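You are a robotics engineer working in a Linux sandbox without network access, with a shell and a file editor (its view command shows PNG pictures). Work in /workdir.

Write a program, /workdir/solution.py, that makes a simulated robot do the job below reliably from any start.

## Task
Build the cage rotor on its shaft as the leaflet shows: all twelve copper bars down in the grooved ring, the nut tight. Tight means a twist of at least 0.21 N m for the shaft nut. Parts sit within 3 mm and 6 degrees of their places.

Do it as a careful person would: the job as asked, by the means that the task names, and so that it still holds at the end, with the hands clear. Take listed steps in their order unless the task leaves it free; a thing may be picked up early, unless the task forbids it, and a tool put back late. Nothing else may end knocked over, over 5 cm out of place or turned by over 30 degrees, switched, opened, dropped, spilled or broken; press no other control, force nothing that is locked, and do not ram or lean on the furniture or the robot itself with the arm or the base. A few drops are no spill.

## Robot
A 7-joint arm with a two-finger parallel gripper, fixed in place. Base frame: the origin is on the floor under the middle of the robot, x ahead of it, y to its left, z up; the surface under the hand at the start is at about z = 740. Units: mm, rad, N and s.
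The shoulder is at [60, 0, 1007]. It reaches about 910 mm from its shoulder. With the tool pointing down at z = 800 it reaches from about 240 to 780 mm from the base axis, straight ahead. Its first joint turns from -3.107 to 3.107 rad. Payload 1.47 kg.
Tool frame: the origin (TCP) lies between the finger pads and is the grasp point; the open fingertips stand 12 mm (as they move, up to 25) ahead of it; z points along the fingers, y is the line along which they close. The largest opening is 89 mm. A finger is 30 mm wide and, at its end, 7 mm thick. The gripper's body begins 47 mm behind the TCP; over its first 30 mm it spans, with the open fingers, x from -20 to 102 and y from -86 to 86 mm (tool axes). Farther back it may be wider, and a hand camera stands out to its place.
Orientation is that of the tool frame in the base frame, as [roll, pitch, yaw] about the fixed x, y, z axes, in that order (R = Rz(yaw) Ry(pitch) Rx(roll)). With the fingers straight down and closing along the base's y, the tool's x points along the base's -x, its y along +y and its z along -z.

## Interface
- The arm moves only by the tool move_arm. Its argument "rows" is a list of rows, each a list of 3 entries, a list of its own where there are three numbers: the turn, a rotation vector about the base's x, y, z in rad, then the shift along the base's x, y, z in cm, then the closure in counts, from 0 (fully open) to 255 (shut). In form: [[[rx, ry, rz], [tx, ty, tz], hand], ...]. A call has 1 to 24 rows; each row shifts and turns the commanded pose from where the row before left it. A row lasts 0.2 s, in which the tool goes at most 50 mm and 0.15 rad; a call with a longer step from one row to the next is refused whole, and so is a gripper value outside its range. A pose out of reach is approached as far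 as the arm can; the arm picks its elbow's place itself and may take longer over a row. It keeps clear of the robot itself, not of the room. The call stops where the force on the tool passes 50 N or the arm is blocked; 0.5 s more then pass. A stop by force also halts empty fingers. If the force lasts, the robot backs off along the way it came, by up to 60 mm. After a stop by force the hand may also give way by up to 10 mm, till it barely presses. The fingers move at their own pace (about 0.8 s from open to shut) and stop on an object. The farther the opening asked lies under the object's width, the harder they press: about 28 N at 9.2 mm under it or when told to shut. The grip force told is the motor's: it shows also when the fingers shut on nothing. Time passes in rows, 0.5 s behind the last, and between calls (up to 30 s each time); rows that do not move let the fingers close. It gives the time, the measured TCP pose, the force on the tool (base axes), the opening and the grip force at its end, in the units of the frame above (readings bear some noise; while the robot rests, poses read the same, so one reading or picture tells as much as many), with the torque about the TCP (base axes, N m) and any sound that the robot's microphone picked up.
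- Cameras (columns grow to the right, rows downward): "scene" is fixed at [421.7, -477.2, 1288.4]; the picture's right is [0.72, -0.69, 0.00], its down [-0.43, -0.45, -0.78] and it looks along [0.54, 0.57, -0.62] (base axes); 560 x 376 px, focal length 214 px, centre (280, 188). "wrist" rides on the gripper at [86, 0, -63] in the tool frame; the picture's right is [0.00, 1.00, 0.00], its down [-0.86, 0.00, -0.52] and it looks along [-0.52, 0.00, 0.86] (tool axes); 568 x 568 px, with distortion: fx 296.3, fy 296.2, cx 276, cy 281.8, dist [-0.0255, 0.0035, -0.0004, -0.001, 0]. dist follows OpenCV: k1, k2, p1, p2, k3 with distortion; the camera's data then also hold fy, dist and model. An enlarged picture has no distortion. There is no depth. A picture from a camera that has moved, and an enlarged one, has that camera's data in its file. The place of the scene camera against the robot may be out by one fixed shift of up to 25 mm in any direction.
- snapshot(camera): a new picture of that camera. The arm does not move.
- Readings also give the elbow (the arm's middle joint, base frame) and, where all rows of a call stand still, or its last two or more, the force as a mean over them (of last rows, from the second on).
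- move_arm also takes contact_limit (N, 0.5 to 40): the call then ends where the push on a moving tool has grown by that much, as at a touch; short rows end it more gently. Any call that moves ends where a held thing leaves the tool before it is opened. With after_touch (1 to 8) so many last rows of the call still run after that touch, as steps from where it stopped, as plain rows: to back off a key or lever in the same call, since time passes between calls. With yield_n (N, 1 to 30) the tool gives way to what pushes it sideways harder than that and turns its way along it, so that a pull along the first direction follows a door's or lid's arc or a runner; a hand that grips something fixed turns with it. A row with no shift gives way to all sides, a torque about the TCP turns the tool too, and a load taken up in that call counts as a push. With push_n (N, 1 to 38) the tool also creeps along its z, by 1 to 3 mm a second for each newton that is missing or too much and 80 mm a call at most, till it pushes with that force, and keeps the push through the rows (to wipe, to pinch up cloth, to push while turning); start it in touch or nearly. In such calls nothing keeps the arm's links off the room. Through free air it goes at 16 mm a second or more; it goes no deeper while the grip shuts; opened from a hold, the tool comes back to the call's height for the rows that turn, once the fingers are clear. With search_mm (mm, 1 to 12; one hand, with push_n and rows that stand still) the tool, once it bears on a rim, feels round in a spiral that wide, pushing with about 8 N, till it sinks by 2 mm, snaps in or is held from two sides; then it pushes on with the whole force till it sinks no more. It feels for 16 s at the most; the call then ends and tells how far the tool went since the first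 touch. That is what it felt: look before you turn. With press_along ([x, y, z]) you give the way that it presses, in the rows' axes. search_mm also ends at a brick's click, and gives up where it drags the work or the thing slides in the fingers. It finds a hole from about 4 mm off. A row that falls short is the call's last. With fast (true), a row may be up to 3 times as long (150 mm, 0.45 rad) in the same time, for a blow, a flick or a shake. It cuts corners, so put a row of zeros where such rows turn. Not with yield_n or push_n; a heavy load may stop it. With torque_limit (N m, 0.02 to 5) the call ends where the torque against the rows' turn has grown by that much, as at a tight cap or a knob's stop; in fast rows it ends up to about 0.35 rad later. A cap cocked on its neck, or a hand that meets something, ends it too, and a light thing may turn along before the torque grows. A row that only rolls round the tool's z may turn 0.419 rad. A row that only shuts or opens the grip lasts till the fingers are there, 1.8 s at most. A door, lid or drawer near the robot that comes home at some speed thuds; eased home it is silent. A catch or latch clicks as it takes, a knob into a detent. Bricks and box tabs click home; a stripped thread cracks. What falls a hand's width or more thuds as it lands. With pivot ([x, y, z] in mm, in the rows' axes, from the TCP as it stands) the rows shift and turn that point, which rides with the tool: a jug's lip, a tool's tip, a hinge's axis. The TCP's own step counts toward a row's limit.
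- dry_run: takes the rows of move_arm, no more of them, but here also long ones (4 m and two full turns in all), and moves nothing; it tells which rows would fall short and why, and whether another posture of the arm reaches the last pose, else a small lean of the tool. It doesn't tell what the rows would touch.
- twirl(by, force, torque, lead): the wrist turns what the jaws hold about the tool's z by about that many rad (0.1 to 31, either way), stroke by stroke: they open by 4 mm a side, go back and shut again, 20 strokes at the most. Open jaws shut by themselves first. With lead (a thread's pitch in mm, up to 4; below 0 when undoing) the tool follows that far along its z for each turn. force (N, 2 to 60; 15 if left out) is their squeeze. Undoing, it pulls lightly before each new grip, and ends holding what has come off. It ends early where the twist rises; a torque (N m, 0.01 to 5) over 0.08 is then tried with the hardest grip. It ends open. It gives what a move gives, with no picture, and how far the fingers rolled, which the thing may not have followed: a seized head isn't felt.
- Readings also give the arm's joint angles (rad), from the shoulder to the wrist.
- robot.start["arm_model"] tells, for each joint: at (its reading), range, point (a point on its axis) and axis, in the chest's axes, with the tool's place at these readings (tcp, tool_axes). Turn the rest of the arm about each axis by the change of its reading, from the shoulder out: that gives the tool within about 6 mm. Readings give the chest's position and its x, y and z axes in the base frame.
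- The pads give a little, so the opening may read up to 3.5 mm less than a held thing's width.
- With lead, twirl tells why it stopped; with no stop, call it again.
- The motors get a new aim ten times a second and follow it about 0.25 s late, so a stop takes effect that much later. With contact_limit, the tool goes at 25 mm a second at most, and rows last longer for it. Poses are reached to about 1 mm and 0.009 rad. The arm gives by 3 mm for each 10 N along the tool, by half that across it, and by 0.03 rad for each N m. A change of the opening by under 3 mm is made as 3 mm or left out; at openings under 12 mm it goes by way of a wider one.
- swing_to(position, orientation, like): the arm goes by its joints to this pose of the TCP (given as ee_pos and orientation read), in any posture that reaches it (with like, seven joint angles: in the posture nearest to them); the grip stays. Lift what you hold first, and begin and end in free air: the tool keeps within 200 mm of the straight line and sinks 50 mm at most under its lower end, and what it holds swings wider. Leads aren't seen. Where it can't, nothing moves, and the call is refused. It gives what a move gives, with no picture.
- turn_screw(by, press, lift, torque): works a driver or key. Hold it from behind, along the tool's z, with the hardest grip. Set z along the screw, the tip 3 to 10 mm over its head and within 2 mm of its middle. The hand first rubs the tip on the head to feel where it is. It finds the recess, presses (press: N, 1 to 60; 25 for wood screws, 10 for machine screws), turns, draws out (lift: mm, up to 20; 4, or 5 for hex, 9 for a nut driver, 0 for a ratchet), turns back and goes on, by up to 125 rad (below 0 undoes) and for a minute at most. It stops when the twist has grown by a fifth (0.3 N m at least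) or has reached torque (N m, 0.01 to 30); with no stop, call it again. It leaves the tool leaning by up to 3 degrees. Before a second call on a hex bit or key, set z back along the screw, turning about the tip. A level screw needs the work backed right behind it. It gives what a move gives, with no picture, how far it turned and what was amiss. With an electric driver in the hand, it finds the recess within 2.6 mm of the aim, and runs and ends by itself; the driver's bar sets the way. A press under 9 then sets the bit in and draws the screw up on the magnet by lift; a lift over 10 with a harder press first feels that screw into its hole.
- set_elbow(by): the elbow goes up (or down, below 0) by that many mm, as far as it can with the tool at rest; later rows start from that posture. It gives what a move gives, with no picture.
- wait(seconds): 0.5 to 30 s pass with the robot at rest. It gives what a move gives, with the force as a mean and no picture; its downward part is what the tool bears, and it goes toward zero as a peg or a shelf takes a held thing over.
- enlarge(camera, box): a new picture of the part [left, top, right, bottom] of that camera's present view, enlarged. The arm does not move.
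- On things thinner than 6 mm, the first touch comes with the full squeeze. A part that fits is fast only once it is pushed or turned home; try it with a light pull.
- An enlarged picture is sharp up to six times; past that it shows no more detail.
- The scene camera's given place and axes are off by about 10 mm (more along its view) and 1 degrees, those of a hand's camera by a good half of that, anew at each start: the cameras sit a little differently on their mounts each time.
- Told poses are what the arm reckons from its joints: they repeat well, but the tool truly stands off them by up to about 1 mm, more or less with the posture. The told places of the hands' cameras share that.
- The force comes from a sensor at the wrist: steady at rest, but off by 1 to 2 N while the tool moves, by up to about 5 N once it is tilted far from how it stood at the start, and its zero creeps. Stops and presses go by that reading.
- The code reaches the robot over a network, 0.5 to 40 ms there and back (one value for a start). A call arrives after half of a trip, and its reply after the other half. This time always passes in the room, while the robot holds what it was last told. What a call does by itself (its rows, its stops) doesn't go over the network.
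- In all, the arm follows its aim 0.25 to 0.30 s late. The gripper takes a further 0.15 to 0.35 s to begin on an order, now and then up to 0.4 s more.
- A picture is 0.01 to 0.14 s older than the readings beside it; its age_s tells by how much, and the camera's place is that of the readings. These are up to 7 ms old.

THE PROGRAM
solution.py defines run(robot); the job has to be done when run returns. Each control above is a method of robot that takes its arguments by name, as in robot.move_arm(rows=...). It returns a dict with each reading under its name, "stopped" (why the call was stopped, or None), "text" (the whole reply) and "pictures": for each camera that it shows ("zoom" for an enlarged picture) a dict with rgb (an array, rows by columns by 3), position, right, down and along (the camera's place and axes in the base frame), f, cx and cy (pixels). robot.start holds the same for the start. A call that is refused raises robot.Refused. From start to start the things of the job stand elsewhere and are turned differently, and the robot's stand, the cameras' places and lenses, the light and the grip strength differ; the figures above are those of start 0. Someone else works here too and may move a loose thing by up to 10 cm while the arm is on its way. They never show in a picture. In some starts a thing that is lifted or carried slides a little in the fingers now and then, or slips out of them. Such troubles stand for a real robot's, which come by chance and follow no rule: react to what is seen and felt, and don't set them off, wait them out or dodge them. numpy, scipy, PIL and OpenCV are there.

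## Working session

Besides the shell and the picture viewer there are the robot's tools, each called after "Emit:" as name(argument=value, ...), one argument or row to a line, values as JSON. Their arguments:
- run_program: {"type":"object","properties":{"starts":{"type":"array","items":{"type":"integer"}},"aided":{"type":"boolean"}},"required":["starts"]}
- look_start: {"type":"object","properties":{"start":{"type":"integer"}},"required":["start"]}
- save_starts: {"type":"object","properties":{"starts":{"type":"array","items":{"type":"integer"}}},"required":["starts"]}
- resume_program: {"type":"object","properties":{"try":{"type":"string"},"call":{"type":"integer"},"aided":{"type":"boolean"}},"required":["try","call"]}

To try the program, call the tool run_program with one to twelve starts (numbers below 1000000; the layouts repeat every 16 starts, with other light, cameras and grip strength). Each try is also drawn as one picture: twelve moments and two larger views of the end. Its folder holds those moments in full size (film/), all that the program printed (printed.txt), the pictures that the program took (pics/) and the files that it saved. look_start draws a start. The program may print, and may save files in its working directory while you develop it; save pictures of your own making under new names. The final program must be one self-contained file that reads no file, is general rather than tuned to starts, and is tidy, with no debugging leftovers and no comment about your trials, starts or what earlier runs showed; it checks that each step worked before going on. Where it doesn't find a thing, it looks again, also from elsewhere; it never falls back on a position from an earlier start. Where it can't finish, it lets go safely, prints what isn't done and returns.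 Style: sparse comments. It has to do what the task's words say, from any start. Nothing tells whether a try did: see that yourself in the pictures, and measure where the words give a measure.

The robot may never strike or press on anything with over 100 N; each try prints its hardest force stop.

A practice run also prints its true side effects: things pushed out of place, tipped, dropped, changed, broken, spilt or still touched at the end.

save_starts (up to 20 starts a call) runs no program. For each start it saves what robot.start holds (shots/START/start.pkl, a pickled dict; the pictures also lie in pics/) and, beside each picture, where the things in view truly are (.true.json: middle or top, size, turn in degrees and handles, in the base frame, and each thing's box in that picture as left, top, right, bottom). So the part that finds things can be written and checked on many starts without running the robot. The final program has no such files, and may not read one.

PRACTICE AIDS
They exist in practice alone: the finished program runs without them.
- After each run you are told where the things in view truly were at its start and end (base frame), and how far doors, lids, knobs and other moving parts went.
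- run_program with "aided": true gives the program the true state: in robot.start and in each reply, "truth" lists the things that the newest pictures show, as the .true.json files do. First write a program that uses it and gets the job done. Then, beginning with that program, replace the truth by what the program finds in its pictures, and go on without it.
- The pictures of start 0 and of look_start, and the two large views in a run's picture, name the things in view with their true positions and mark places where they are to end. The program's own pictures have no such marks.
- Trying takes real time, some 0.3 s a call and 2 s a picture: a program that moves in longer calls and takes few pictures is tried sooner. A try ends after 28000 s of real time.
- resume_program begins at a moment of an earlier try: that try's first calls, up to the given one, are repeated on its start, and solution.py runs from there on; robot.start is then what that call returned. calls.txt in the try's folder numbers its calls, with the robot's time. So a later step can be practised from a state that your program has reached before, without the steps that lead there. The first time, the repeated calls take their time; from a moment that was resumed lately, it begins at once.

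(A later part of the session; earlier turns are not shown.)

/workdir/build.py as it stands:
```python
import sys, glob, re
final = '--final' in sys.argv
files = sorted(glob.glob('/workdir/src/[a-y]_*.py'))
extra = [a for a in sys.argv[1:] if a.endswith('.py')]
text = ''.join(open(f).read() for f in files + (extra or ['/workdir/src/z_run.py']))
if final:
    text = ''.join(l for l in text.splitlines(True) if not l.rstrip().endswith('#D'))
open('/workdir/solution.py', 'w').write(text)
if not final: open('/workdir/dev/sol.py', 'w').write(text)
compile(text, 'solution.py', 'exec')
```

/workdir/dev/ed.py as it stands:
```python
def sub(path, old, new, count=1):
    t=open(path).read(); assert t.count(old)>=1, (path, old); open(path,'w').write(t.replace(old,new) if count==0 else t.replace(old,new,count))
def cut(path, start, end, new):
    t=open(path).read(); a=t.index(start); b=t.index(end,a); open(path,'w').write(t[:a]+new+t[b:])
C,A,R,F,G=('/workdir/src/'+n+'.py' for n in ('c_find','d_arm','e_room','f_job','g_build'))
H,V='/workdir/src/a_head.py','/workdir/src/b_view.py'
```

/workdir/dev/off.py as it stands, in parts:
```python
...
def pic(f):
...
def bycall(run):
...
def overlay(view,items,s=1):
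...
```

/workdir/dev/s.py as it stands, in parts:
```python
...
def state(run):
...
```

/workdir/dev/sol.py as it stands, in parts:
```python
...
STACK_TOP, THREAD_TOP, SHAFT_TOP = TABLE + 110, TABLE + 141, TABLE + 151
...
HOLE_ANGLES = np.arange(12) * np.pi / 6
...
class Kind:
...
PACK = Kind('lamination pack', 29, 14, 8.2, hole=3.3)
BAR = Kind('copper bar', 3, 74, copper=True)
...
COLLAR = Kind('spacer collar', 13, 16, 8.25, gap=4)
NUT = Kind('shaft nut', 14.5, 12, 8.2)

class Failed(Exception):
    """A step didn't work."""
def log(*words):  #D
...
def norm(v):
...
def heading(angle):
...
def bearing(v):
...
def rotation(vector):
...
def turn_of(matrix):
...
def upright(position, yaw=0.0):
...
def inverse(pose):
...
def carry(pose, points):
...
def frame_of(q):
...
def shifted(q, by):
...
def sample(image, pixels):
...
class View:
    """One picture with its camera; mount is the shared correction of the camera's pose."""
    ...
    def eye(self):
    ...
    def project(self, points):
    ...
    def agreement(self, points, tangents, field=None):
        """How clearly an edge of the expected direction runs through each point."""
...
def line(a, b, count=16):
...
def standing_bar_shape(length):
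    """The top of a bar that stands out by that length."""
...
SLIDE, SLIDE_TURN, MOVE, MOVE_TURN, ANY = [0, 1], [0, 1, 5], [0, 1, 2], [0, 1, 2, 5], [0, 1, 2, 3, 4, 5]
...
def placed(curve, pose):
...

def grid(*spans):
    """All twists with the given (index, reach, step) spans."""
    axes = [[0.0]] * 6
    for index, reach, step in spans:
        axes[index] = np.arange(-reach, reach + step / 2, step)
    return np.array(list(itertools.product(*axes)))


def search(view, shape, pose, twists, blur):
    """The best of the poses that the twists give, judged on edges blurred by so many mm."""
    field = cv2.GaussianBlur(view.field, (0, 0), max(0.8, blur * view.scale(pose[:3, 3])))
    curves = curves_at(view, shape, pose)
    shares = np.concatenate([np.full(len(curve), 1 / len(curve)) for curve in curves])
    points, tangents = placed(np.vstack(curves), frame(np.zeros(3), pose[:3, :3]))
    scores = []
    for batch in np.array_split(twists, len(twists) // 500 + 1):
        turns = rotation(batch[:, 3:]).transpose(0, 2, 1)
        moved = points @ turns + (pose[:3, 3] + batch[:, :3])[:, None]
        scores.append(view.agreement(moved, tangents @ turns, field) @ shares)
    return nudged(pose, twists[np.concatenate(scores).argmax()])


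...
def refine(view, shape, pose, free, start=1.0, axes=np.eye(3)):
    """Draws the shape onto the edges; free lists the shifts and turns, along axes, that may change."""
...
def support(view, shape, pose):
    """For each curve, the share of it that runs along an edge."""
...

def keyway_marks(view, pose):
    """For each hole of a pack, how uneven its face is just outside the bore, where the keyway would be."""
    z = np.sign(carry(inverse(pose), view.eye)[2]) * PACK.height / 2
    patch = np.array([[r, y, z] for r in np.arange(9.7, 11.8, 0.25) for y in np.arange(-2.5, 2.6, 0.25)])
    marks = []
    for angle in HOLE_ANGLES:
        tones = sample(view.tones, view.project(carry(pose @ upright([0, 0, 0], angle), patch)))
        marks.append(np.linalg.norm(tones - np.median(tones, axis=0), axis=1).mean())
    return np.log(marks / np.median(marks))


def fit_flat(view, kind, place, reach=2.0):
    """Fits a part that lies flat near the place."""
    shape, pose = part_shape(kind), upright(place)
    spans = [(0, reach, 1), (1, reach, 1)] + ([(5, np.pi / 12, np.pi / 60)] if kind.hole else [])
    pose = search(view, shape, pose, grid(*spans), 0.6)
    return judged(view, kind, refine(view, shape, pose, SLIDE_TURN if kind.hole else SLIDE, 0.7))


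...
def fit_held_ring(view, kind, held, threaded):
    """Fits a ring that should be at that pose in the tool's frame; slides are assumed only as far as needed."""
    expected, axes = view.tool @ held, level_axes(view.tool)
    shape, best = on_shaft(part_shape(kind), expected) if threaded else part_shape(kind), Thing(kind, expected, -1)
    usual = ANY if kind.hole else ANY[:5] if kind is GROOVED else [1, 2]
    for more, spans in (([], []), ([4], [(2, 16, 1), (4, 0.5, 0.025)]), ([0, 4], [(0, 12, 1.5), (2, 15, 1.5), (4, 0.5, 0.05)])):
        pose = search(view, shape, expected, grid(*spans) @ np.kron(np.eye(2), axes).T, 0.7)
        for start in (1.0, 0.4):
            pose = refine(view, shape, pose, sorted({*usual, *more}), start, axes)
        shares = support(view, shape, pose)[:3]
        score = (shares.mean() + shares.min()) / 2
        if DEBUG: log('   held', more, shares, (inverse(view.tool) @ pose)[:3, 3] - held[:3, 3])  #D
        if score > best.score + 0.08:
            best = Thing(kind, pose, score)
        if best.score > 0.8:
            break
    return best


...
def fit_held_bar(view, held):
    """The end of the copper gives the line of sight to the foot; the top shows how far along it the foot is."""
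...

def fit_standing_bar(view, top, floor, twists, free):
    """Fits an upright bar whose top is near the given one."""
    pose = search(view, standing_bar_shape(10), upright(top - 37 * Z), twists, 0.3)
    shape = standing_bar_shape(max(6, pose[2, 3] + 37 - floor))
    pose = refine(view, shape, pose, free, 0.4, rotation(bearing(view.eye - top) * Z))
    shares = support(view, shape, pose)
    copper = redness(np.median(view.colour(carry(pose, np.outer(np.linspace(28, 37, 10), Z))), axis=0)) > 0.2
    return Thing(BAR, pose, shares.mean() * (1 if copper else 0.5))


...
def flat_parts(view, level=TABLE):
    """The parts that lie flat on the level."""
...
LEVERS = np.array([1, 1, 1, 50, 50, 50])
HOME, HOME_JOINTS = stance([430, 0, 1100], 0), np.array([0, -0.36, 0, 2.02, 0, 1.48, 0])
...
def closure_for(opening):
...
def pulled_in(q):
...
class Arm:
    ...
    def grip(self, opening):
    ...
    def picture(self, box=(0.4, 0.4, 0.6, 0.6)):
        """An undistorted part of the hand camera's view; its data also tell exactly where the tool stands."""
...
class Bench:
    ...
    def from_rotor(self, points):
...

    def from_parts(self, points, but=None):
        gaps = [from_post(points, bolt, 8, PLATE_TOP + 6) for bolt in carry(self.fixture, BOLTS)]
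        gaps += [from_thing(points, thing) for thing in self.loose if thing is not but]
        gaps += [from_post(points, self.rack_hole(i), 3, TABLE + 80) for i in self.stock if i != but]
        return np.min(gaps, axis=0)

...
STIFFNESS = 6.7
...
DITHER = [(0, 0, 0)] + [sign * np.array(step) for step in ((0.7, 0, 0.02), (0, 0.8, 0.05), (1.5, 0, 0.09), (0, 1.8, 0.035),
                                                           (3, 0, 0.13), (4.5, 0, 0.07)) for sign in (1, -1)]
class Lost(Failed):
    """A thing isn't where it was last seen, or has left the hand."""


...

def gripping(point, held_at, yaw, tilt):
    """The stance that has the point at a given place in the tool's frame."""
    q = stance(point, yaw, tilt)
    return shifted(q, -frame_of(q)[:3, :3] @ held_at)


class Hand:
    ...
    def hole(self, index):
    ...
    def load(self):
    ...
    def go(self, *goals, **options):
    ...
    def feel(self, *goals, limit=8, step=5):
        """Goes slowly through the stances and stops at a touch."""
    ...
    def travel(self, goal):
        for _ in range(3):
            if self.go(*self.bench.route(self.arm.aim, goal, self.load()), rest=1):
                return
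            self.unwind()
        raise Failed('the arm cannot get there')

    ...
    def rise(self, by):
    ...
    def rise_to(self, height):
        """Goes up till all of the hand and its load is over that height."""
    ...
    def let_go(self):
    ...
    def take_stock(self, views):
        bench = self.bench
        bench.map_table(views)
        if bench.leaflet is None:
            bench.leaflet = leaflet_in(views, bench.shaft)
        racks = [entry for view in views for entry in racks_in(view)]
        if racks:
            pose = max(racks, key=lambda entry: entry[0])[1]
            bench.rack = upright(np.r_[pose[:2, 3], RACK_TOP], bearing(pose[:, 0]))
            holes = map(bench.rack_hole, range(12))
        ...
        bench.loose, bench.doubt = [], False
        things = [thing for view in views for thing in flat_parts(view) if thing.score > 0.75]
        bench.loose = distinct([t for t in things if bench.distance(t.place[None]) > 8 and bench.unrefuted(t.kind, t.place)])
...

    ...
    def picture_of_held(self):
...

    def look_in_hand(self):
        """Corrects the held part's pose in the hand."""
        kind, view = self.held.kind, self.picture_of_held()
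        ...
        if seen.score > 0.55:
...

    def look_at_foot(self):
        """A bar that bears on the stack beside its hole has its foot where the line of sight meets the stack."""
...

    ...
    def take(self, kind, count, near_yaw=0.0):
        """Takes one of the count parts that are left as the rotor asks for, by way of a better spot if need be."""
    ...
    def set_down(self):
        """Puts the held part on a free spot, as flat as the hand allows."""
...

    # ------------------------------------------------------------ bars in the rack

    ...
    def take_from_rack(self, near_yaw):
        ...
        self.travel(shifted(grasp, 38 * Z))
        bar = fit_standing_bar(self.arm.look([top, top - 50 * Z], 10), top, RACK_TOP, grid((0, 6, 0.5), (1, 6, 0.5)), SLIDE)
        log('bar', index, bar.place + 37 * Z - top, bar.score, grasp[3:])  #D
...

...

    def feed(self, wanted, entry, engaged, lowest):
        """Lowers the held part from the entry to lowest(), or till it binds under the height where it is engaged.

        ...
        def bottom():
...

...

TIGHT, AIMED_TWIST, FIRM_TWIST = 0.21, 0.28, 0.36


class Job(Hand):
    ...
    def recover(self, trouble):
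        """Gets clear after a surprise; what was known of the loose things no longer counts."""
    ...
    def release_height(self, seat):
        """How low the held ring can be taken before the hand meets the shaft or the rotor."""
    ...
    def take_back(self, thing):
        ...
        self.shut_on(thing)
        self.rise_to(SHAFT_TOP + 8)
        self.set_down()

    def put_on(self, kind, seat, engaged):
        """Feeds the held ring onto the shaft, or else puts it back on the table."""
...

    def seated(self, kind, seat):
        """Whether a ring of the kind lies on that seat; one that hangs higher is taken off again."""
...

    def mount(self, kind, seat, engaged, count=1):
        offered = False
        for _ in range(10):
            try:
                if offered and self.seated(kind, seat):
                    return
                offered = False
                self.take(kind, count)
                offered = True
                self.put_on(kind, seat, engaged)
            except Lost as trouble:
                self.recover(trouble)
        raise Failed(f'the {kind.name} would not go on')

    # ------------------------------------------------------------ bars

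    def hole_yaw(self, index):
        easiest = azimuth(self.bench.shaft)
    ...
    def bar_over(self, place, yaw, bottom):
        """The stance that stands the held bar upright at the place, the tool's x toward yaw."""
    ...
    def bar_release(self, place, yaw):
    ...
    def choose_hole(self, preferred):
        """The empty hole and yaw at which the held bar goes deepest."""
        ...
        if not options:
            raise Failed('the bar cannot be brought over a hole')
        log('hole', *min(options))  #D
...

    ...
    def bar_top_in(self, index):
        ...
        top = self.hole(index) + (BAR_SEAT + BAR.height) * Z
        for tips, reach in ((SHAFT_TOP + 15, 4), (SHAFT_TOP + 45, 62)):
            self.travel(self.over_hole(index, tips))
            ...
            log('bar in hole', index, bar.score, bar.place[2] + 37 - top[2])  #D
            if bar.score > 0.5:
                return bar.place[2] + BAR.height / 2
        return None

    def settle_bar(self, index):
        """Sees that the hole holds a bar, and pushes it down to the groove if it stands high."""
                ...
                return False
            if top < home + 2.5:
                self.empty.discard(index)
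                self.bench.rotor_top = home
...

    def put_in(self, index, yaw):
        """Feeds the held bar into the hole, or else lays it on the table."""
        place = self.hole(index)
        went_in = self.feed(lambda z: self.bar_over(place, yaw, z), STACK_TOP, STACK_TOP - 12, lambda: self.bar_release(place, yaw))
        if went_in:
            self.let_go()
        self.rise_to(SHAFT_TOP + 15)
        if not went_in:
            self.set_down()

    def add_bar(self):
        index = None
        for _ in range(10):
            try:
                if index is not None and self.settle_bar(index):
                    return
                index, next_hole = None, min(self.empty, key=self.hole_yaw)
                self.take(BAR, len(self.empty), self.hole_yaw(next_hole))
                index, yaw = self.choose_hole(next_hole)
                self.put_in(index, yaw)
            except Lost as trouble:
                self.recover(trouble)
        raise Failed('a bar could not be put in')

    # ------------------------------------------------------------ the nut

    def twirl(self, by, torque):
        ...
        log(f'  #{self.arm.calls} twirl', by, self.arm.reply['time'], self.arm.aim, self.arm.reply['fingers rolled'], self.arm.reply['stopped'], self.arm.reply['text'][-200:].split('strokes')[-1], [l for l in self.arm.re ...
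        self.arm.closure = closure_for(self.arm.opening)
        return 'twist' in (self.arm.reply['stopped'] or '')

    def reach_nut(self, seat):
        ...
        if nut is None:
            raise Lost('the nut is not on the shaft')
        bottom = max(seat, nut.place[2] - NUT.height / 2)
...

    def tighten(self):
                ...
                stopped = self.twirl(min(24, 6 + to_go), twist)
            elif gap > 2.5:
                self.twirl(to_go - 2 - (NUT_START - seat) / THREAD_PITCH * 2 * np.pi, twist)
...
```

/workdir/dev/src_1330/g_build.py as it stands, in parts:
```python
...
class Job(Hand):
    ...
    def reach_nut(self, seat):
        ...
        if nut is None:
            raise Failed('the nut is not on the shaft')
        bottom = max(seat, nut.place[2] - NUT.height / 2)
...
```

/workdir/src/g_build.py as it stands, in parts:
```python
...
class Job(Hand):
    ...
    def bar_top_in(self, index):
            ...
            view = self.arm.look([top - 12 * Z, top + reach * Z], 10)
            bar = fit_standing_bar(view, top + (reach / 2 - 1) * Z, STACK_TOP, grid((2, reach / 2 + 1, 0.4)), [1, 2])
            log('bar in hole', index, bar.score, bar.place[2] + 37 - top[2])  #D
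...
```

View /tmp/m.png

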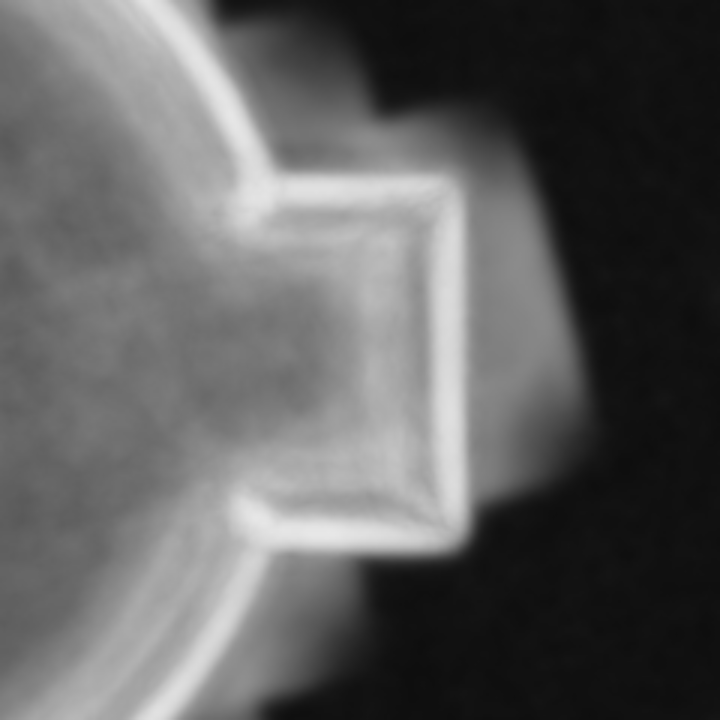

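```bash
cd /workdir; cat > /tmp/e.py <<'E'
import sys; sys.path.insert(0,'/workdir/dev')
from ed import *
sub(H,"NUT = Kind('shaft nut', 14.5, 12, 8.2)","NUT = Kind('shaft nut', 14.7, 12, 8.2)")
cut(C,'def keyway_marks(','def fit_flat(','''def keyway_marks(view, pose):
    """For each hole of a pack, how clearly the face beside the bore shows the keyway's unevenness and outline."""
    z = PACK.height / 2
    patch = np.array([[r, y, z] for r in np.arange(9.7, 11.8, 0.25) for y in np.arange(-2.5, 2.6, 0.25)])
    sides = [line([9, y, z - 0.7], [10.6, y, z - 0.7], 8) for y in (-2.3, 2.3)]
    outline = np.vstack([*sides, line([10.6, -2.3, z - 0.7], [10.6, 2.3, z - 0.7])])
    uneven, edges = [], []
    for turned in (pose @ upright([0, 0, 0], angle) for angle in HOLE_ANGLES):
        tones = sample(view.tones, view.project(carry(turned, patch)))
        uneven.append(np.linalg.norm(tones - np.median(tones, axis=0), axis=1).mean())
        edges.append(view.agreement(*placed(outline, turned)).mean())
    return np.log(uneven / np.median(uneven)) + 4 * np.array(edges)


''')
sub(R,'''    def from_parts(self''','''    def behind_rotor(self, place, eye):
        return self.from_rotor(np.linspace(place, eye, 120)).min() < 0

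    def from_parts(self''')
sub(F,"things = [thing for view in views for thing in flat_parts(view) if thing.score > 0.75]",
 "things = [t for view in views for t in flat_parts(view) if t.score > 0.75 and not bench.behind_rotor(t.place, view.eye)]")
sub(F,"raise Failed('the arm cannot get there')","raise Lost('the arm cannot get there')")
sub(F,'''"""A thing isn't where it was last seen, or has left the hand."""''','''"""A surprise after which the step can be begun anew."""''')
sub(F,'''def gripping(point''','''def alike(a, b):
    """Whether two poses of a bar have both its ends in the same places."""
    ends = [37 * Z, -37 * Z]
    return np.linalg.norm(carry(a, ends) - carry(b, ends), axis=1).max() < 3


def gripping(point''')
cut(F,'    def look_in_hand(','    def look_at_foot(','''    def seen_in_hand(self):
        """The held part's pose in the hand, as a picture shows it."""
        kind, view = self.held.kind, self.picture_of_held()
        threaded = norm((carry(view.tool, self.held.place) - self.bench.shaft)[:2]) < 20
        seen = fit_held_bar(view, self.held.pose) if kind is BAR else fit_held_ring(view, kind, self.held.pose, threaded)
        pose = inverse(view.tool) @ seen.pose
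        log('in hand', kind.name, seen.score, pose[:3, 3], pose[:3, 3] - self.held.place, np.degrees(turn_of(pose[:3, :3] @ self.held.pose[:3, :3].T)), 'SLIDE' * (norm(pose[:3, 3] - self.held.place) > 2.5 or kind is BAR and not alike(pose, self.held.pose)))  #D
        return pose if seen.score > 0.55 else self.held.pose

    def look_in_hand(self):
        """Corrects the held part's pose. Copper behind a bar can feign a slide, so that is checked from elsewhere."""
        poses, side = [self.held.pose, self.seen_in_hand()], frame_of(self.arm.aim)[:3, 1]
        side = 70 * side * (1 if side @ (HOME - self.arm.aim)[:3] > 0 else -1)
        while self.held.kind is BAR and len(poses) < 4 and not any(alike(poses[-1], pose) for pose in poses[:-1]):
            self.rise_to(SHAFT_TOP + 30)
            self.travel(pulled_in(shifted(self.arm.aim, side)))
            poses.append(self.seen_in_hand())
        self.held.pose = poses[-1]

''')
t=open(F).read(); a=t.index('    def feed(')
open(F,'w').write(t[:a]+'''    def bottom(self):
        return carry(frame_of(self.arm.aim) @ self.held.pose, -self.held.kind.height / 2 * Z)[2]

    def offer(self, wanted, entry):
        """Brings the held part to just over the entry; a bar that seems to have slid on the way is looked at anew."""
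        for _ in range(2):
            self.travel(wanted(SHAFT_TOP + 18))
            self.look_in_hand()
            self.go(wanted(max(self.bottom(), SHAFT_TOP + 10)), rest=1)
            if not self.feel(wanted(entry + 4)):
                self.rise(5)
            pose = self.seen_in_hand()
            if self.held.kind is not BAR or alike(pose, self.held.pose):
                self.held.pose = pose
                return

    def feed(self, wanted, entry, engaged, lowest):
        """Lowers the held part from the entry to lowest(), or till it binds under the height where it is engaged.

        wanted(height) is the stance that has the part's underside there. Tells whether it went in.
        """
        self.offer(wanted, entry)
        kind, free, deepest, tries = self.held.kind, self.arm.force, np.inf, 0
        while tries < len(DITHER) and lowest() < entry - 10:
            bottom, floor, (along, across, turn) = self.bottom(), lowest(), DITHER[tries]
            goal = floor if bottom < floor + 60 else bottom - 42
            give = (self.arm.force - free) * [1, 1, 0] / STIFFNESS
            aside = np.r_[give + rotation(self.arm.aim[3] * Z) @ [along, across, 0], turn * bool(kind.hole), 0, 0]
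            log('   feed from', bottom, 'to', goal, 'fix', (wanted(bottom) - self.arm.aim) * LEVERS, 'aside', aside)  #D
            if not self.feel(wanted(bottom) + aside, wanted(goal) + aside, step=4) or goal == floor:
                if self.bottom() < max(floor + 2, engaged):
                    return True
                log('TOUCH at', self.bottom(), self.arm.force - free)  #D
                tries = 0 if self.bottom() + 3 < deepest < np.inf else tries + 1
                if kind is BAR:
                    self.look_at_foot()
                deepest = min(deepest, self.bottom())
                self.rise(3)
            if kind is BAR:
                self.arm.picture()
            else:
                self.held.pose = self.seen_in_hand()
        return False

''')
cut(G,'    def put_on(','    def seated(','''    def put_on(self, seat, engaged):
        """Feeds the held ring onto the shaft and lets go; it stays in the hand if it won't go on."""
        if self.feed(self.over_shaft, SHAFT_TOP, engaged, lambda: self.release_height(seat)):
            self.let_go()
        self.rise_to(SHAFT_TOP + 18)

''')
sub(G,'''        self.rise_to(SHAFT_TOP + 8)
        self.set_down()

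    def put_on''','''        self.rise_to(SHAFT_TOP + 8)
        self.set_down()

    def put_on''')
cut(G,'    def mount(','    # ------------------------------------------------------------ bars','''    def mount(self, kind, seat, engaged, count=1):
        offered = False
        for _ in range(ATTEMPTS):
            try:
                if self.held:
                    self.set_down()
                elif offered and self.seated(kind, seat):
                    return
                offered = False
                self.take(kind, count)
                offered = True
                self.put_on(seat, engaged)
            except Lost as trouble:
                self.recover(trouble)
        raise Failed(f'the {kind.name} would not go on')

''')
sub(G,"TIGHT, AIMED_TWIST, FIRM_TWIST = 0.21, 0.28, 0.36\n","TIGHT, AIMED_TWIST, FIRM_TWIST = 0.21, 0.28, 0.36\nATTEMPTS = 12\n")
sub(G,"for tips, reach in ((SHAFT_TOP + 15, 4), (SHAFT_TOP + 45, 62)):","for tips, reach, least in ((SHAFT_TOP + 15, 4, 0.75), (SHAFT_TOP + 45, 62, 0.5)):")
sub(G,"            if bar.score > 0.5:\n                return bar.place[2]","            if bar.score > least:\n                return bar.place[2]")
cut(G,'    def put_in(','    # ------------------------------------------------------------ the nut','''    def put_in(self, index, yaw):
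        """Feeds the held bar into the hole and lets go; it stays in the hand if it won't go in."""
        place = self.hole(index)
        if self.feed(lambda z: self.bar_over(place, yaw, z), STACK_TOP, STACK_TOP - 12, lambda: self.bar_release(place, yaw)):
            self.let_go()
        self.rise_to(SHAFT_TOP + 15)

    def add_bar(self):
        index = None
        for _ in range(ATTEMPTS):
            try:
                if self.held:
                    self.set_down()
                elif index is not None and self.settle_bar(index):
                    return
                index, next_hole = None, min(self.empty, key=self.hole_yaw)
                self.take(BAR, len(self.empty), self.hole_yaw(next_hole))
                for _ in range(2):
                    if self.held:
                        index, yaw = self.choose_hole(next_hole)
                        self.put_in(index, yaw)
            except Lost as trouble:
                self.recover(trouble)
        raise Failed('a bar could not be put in')

''')
sub(G,"raise Failed('the bar cannot be brought over a hole')","raise Lost('the bar cannot be brought over a hole')")
sub(G,"raise Lost('the nut is not on the shaft')","raise Failed('the nut is not on the shaft')")
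sub(G,'''        self.arm.closure = closure_for(self.arm.opening)
        return 'twist' in (self.arm.reply['stopped'] or '')
''','''        stopped = 'twist' in (self.arm.reply['stopped'] or '')
        self.arm.grip(2 * NUT.radius + 10)
        return stopped
''')
sub(G,"elif gap > 2.5:","elif gap > 2.2:")
E
python3 /tmp/e.py; python3 build.py; cd dev; python3 - <<'E'
from s import *
# second look at bars in holes on the saved pictures, incl. the three weak ones
import re
for run,n,i in (('016_start19',294,7),('016_start21',331,11),('016_start27',185,3)):
    import pickle
    fs=sorted(glob.glob(f'/workdir/runs/{run}/state_*.pkl'),key=lambda f:int(f[:-4].split('_')[-1])); st=pickle.load(open(fs[-1],'rb'))
    shaft=state(run)[2]; top=shaft+22.5*heading(st['holes']+HOLE_ANGLES[i])+862*Z; v=view(run,n)
    for reach in (4,62):
        p=search(v,standing_bar_shape(10),upright(top+(reach/2-1-37)*Z),grid((2,reach/2+1,0.4)),0.3)
        b=fit_standing_bar(v,top+(reach/2-1)*Z,STACK_TOP,grid((2,reach/2+1,0.4)),[1,2]); print(run,reach,p[2,3]+37-862,b.score,b.place+37*Z-top)
    cv2.imwrite(f'/tmp/b{n}.png',overlay(v,[(standing_bar_shape(10),b.pose)]))
E
python3 m.py /tmp/m.png 3 500 /tmp/b294.png /tmp/b331.png /tmp/b185.png
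```

```text
016_start19 4 -2.0 0.6215277777777778 [ 0.3  -0.51 -1.47]
016_start19 62 -2.0 0.6215277777777778 [ 0.3  -0.51 -1.47]
016_start21 4 -2.0 0.611111111111111 [-0.45 -0.47 -2.34]
016_start21 62 -2.0 0.611111111111111 [-0.45 -0.47 -2.34]
016_start27 4 -2.0 0.625 [ 0.53  0.02 -1.93]
016_start27 62 -2.0 0.625 [ 0.53  0.02 -1.93]
```

View /tmp/m.png

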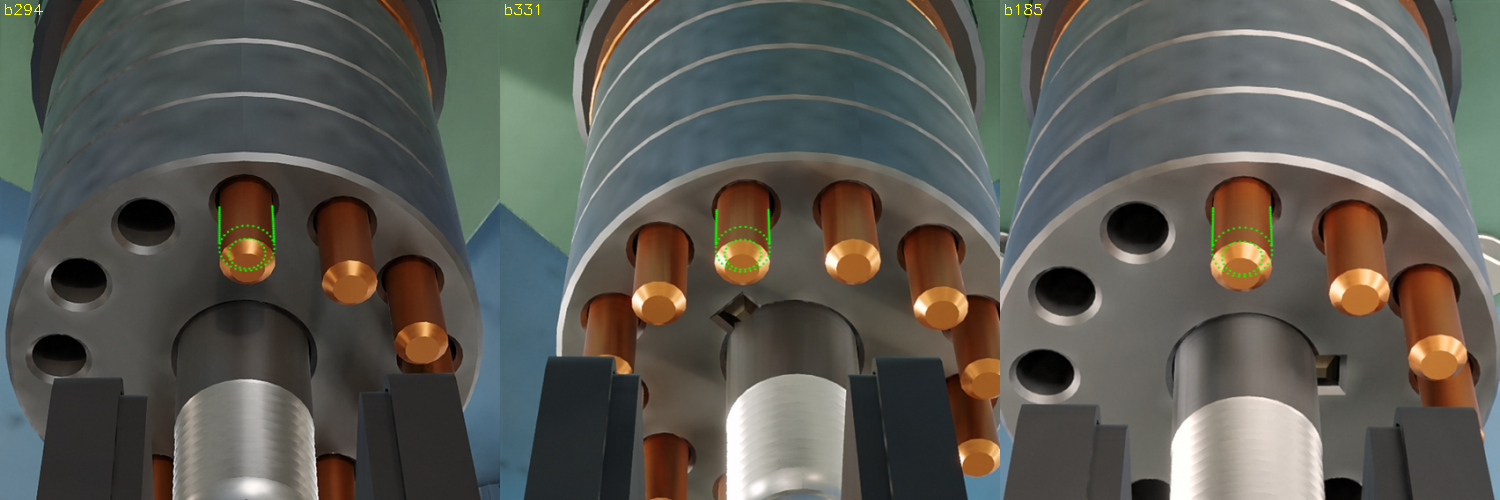

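```bash
cd /workdir; cat > /tmp/e.py <<'E'
import sys; sys.path.insert(0,'/workdir/dev')
from ed import *
cut(C,'def fit_standing_bar(','    shares = support(view, shape, pose)\n    copper','''def fit_standing_bar(view, top, floor, spans):
    """Fits an upright bar whose top lies within the spans of the given one; their x points toward the eye."""
    axes = rotation(bearing(view.eye - top) * Z)
    pose = search(view, standing_bar_shape(10), upright(top - 37 * Z), grid(*spans, axes=axes), 0.3)
    shape = standing_bar_shape(max(6, pose[2, 3] + 37 - floor))
    pose = refine(view, shape, pose, [span[0] for span in spans], 0.4, axes)
''')
cut(C,'def grid(','def search(','''def grid(*spans, axes=np.eye(3)):
    """All twists with the given (index, reach, step) spans along the axes."""
    values = [[0.0]] * 6
    for index, reach, step in spans:
        values[index] = np.arange(-reach, reach + step / 2, step)
    return np.array(list(itertools.product(*values))) @ np.kron(np.eye(2), axes).T


''')
sub(C,"grid(*spans) @ np.kron(np.eye(2), axes).T, 0.7)","grid(*spans, axes=axes), 0.7)")
sub(F,"RACK_TOP, grid((0, 6, 0.5), (1, 6, 0.5)), SLIDE)","RACK_TOP, [(0, 7, 0.5), (1, 7, 0.5)])")
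sub(G,"STACK_TOP, grid((2, reach / 2 + 1, 0.4)), [1, 2])","STACK_TOP, [(1, 1.2, 0.3), (2, reach / 2 + 1, 0.4)])")
E
python3 /tmp/e.py; python3 build.py; cd dev; cat > v5.py <<'E'
from s import *
import re,pickle
out=[]
for s in range(16,28):
    run=f'016_start{s}'; L=open(f'/workdir/runs/{run}/log.txt').read(); B=bycall(run); _,m,shaft,_=state(run)
    fs=sorted(glob.glob(f'/workdir/runs/{run}/state_*.pkl'),key=lambda f:int(f[:-4].split('_')[-1])); st=pickle.load(open(fs[-1],'rb'))
    for n,i,sc in re.findall(r'#(\d+) pic[^\n]*\nbar in hole (\d+) ([\d.]+)',L):
        v=View(pic(B[int(n)]),m); top=shaft+22.5*heading(st['holes']+HOLE_ANGLES[int(i)])+862*Z; row=[float(sc)]
        for reach in (4,62):
            b=fit_standing_bar(v,top+(reach/2-1)*Z,STACK_TOP,[(1,1.2,0.3),(2,reach/2+1,0.4)]); row+=[b.score,b.place[2]+37-862]
        out.append(row)
out=np.array(out); print(out[np.argsort(out[:,0])][:14]); ok=out[out[:,0]>0.5]; print(ok.min(0),ok.max(0))
E
python3 v5.py; sed -n '/def take_back/,/def put_on/p' ../src/g_build.py
```

```text
[[ 0.07  0.07  3.75  0.16 30.77]
 [ 0.07  0.07  3.91  0.08 33.49]
 [ 0.08  0.08  3.81  0.15 30.82]
 [ 0.09  0.09 -2.4   0.16 30.98]
 [ 0.13  0.09 -1.21  0.23 34.28]
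 [ 0.15  0.1  -0.2   0.19 34.5 ]
 [ 0.17  0.09 -1.2   0.22 33.78]
 [ 0.18  0.11 -0.9   0.23 34.25]
 [ 0.61  0.97  0.32  0.97  0.32]
 [ 0.62  0.91  1.02  0.91  1.02]
 [ 0.62  0.99  0.65  0.99  0.65]
 [ 0.85  0.85  0.62  0.85  0.62]
 [ 0.89  0.89  0.62  0.89  0.62]
 [ 0.89  0.89  0.01  0.89  0.01]]
[ 0.61  0.85 -0.13  0.85 -0.13] [0.99 0.99 1.86 0.99 1.86]
    def take_back(self, thing):
        """Takes a ring that hangs too high or askew off the shaft again."""
        grasp = ring_grasp(thing, azimuth(self.bench.shaft), PAST_SHAFT)
        self.arm.closure = closure_for(2 * thing.kind.radius + 16)
        self.travel(np.r_[grasp[:2], SHAFT_TOP + 45, grasp[3:]])
        self.feel(grasp)
        self.shut_on(thing)
        self.rise_to(SHAFT_TOP + 8)
        self.set_down()

    def put_on(self, seat, engaged):
```

```bash
cd /workdir; cat > /tmp/e.py <<'E'
import sys; sys.path.insert(0,'/workdir/dev')
from ed import *
sub(G,"            if top < home + 2.5:\n","            if top < home + (2.5 if limit else 3.3):\n")
E
python3 /tmp/e.py; python3 build.py; cat dev/t8.py
```

```text
def truth(job, word):
    t = job.arm.robot.snapshot(camera='scene').get('truth') if False else None

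def drop(job, place, height, tilt=None, yaw=None):
    """Dev: lets the held thing fall with its middle over the place."""
    q = job.arm.aim
    for t in ([norm(q[4:])] if tilt is None else [tilt, tilt * 0.7, 0]) + [0.3, 0.6]:
        g = gripping(np.r_[place[:2], height], job.held.place, azimuth(place) + (yaw or 0), t)
        while job.bench.room(g, job.load()) < 6 or carry(frame_of(g), job.load())[:, 2].min() < TABLE + 8: g = shifted(g, 4 * Z)
        if reachable(g): break
    else:
        return False
    job.travel(g)
    kind, job.held = job.held.kind, None
    job.arm.grip(min(88, 2 * kind.radius + 25))
    job.recover(f'DROPPED {kind.name} at {place.round()} from {g.round(2)}')
    return True

def nasty(job, rng, kind):
    b = job.bench
    what = rng.choice(['plate', 'rack', 'rackside', 'ring', 'side'] if kind.radius < 20 else ['plate', 'plate', 'rack', 'rackside', 'ring'])
    log('NASTY', kind.name, what)
    if what == 'plate':
        a = rng.uniform(0, 2 * np.pi); d = heading(a); d = d / max(abs(d[0]) / 55, abs(d[1]) / 65)
        return carry(b.fixture, d * (1 + rng.uniform(0, 0.3) * kind.radius / 29)), 790, None
    if what == 'rack':
        return carry(b.rack, [rng.uniform(-90, 90), rng.uniform(-25, 25), 0]), 835, None
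    if what == 'rackside':
        return carry(b.rack, [rng.uniform(-90, 90), rng.choice([-1, 1]) * rng.uniform(36, 55), 0]), 835, None
    if what == 'ring':
        big = [t for t in b.loose if t.kind.radius > 20 and norm(t.place[:2]) < 720] or b.loose
        return big[rng.integers(len(big))].place + rng.uniform(15, 45) * heading(rng.uniform(0, 6.3)), 790, None
    return job.free_spots(30)[0], 800, 1.0

def rings(job, rng):
    job.begin()
    for kind in [PACK, COLLAR, DRILLED, PACK, NUT, GROOVED, PACK, COLLAR, PACK]:
        count = 4 if kind is PACK else 1
        checkpoint(job)
        try:
            for stage in range(2):
                for _ in range(5):
                    try:
                        if stage and kind is PACK:
                            job.find(kind, count)
                            log('PACKS', job.bench.count(kind))
                            if not any(t.fallen for t in job.bench.lying(kind)): break
                        job.take(kind, count)
                        if stage == 0: drop(job, *nasty(job, rng, kind)) or job.set_down()
                        else: job.set_down()
                        break
                    except Lost as trouble:
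                        job.recover(trouble)
                else:
                    raise Failed('too many')
            log('RECOVERED', kind.name)
            print('recovered', kind.name)
        except Failed as trouble:
            log('FAILED', kind.name, trouble); print('failed', kind.name, trouble)
            job.put_away()

def run(robot):
    rng = np.random.default_rng(int(abs(robot.start['ee_pos'][1]) * 10))
    job = Job(robot)
    rings(job, rng)
exec_marker = 0
def nut_test(job):
    seat = STACK_TOP + COLLAR.height
    job.reach_nut(seat)
    log('M0', job.arm.reply['moment'])
    job.arm.grip(0)
    for sign, n in ((-1, 14), (1, 30)):
        for i in range(n):
            job.arm.move(job.arm.aim + [0, 0, 0, sign * 0.012, 0, 0], turn=0.02)
            log('MOM', sign, i, job.arm.reply['moment'], job.arm.reply['orientation'])
    job.arm.grip(40); job.rise_to(SHAFT_TOP + 18)

def bars(job, rng):
    steps = list(job.steps())
    plain_take, plain_grasp, plain_shut = job.take_from_rack, job.bar_grasp, job.shut_on
    mode = [None]
    def take_from_rack(near_yaw):
        plain_take(near_yaw)
        m, mode[0] = mode[0], None
        if m == 'drop':
            b = job.bench
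            what = rng.choice(['rack', 'rackside', 'plate', 'free'])
            place = {'rack': carry(b.rack, [rng.uniform(-90, 90), rng.uniform(-25, 25), 0]),
                     'rackside': carry(b.rack, [rng.uniform(-90, 90), rng.choice([-1, 1]) * rng.uniform(45, 90), 0]),
                     'plate': b.shaft + rng.uniform(60, 110) * heading(rng.uniform(0, 6.3)), 'free': job.free_spots(30)[0]}[what]
            log('NASTY', what)
            if drop(job, place, 880, rng.uniform(0.05, 0.2), rng.uniform(-2, 2)): raise Lost('dev drop')
    def shut_on(thing):
        if thing.kind is BAR and not thing.fallen and mode[0] == 'swing':
            mode[0] = None
            q = job.arm.aim; believed = inverse(frame_of(q)) @ thing.pose
            tilt, up = rng.uniform(-0.22, 0.22), rng.uniform(0, 14)
            log('NASTY swing', np.degrees(tilt), up)
            pivot = carry(frame_of(q), [-7, 0, 14]); R = rotation(tilt * frame_of(q)[:3, 1])
            g = stance_of(frame(pivot + up * Z + R @ (q[:3] - pivot), R @ frame_of(q)[:3, :3]), q[3])
            if reachable(g) and job.bench.room(g, hand_points(17)) > 1:
                job.feel(g)
            log('   true', (inverse(frame_of(job.arm.aim)) @ thing.pose)[:3, 3])
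            plain_shut(thing)
            believed[1, 3] = 0; job.held.pose = believed
        else:
            plain_shut(thing)
    object.__setattr__(job, 'take_from_rack', take_from_rack); job.shut_on = shut_on
    for i, (name, step) in enumerate(steps):
        saved = {k: job.__dict__.pop(k) for k in ('take_from_rack', 'shut_on')}; checkpoint(job); job.__dict__.update(saved)
        if name.startswith('bar'): mode[0] = ['swing', 'drop', 'swing', 'drop', None, 'drop'][i % 6]
        try:
            step()
        except Failed as trouble:
            log('FAILED', name, trouble); print('failed', name, trouble); job.put_away()
            return
        job.done += 1
    print('built')
    nut_test(job)

def run(robot):
    rng = np.random.default_rng(int(abs(robot.start['ee_pos'][1]) * 10))
    job = Job(robot)
    (bars if rng.integers(2) else rings)(job, rng)
```

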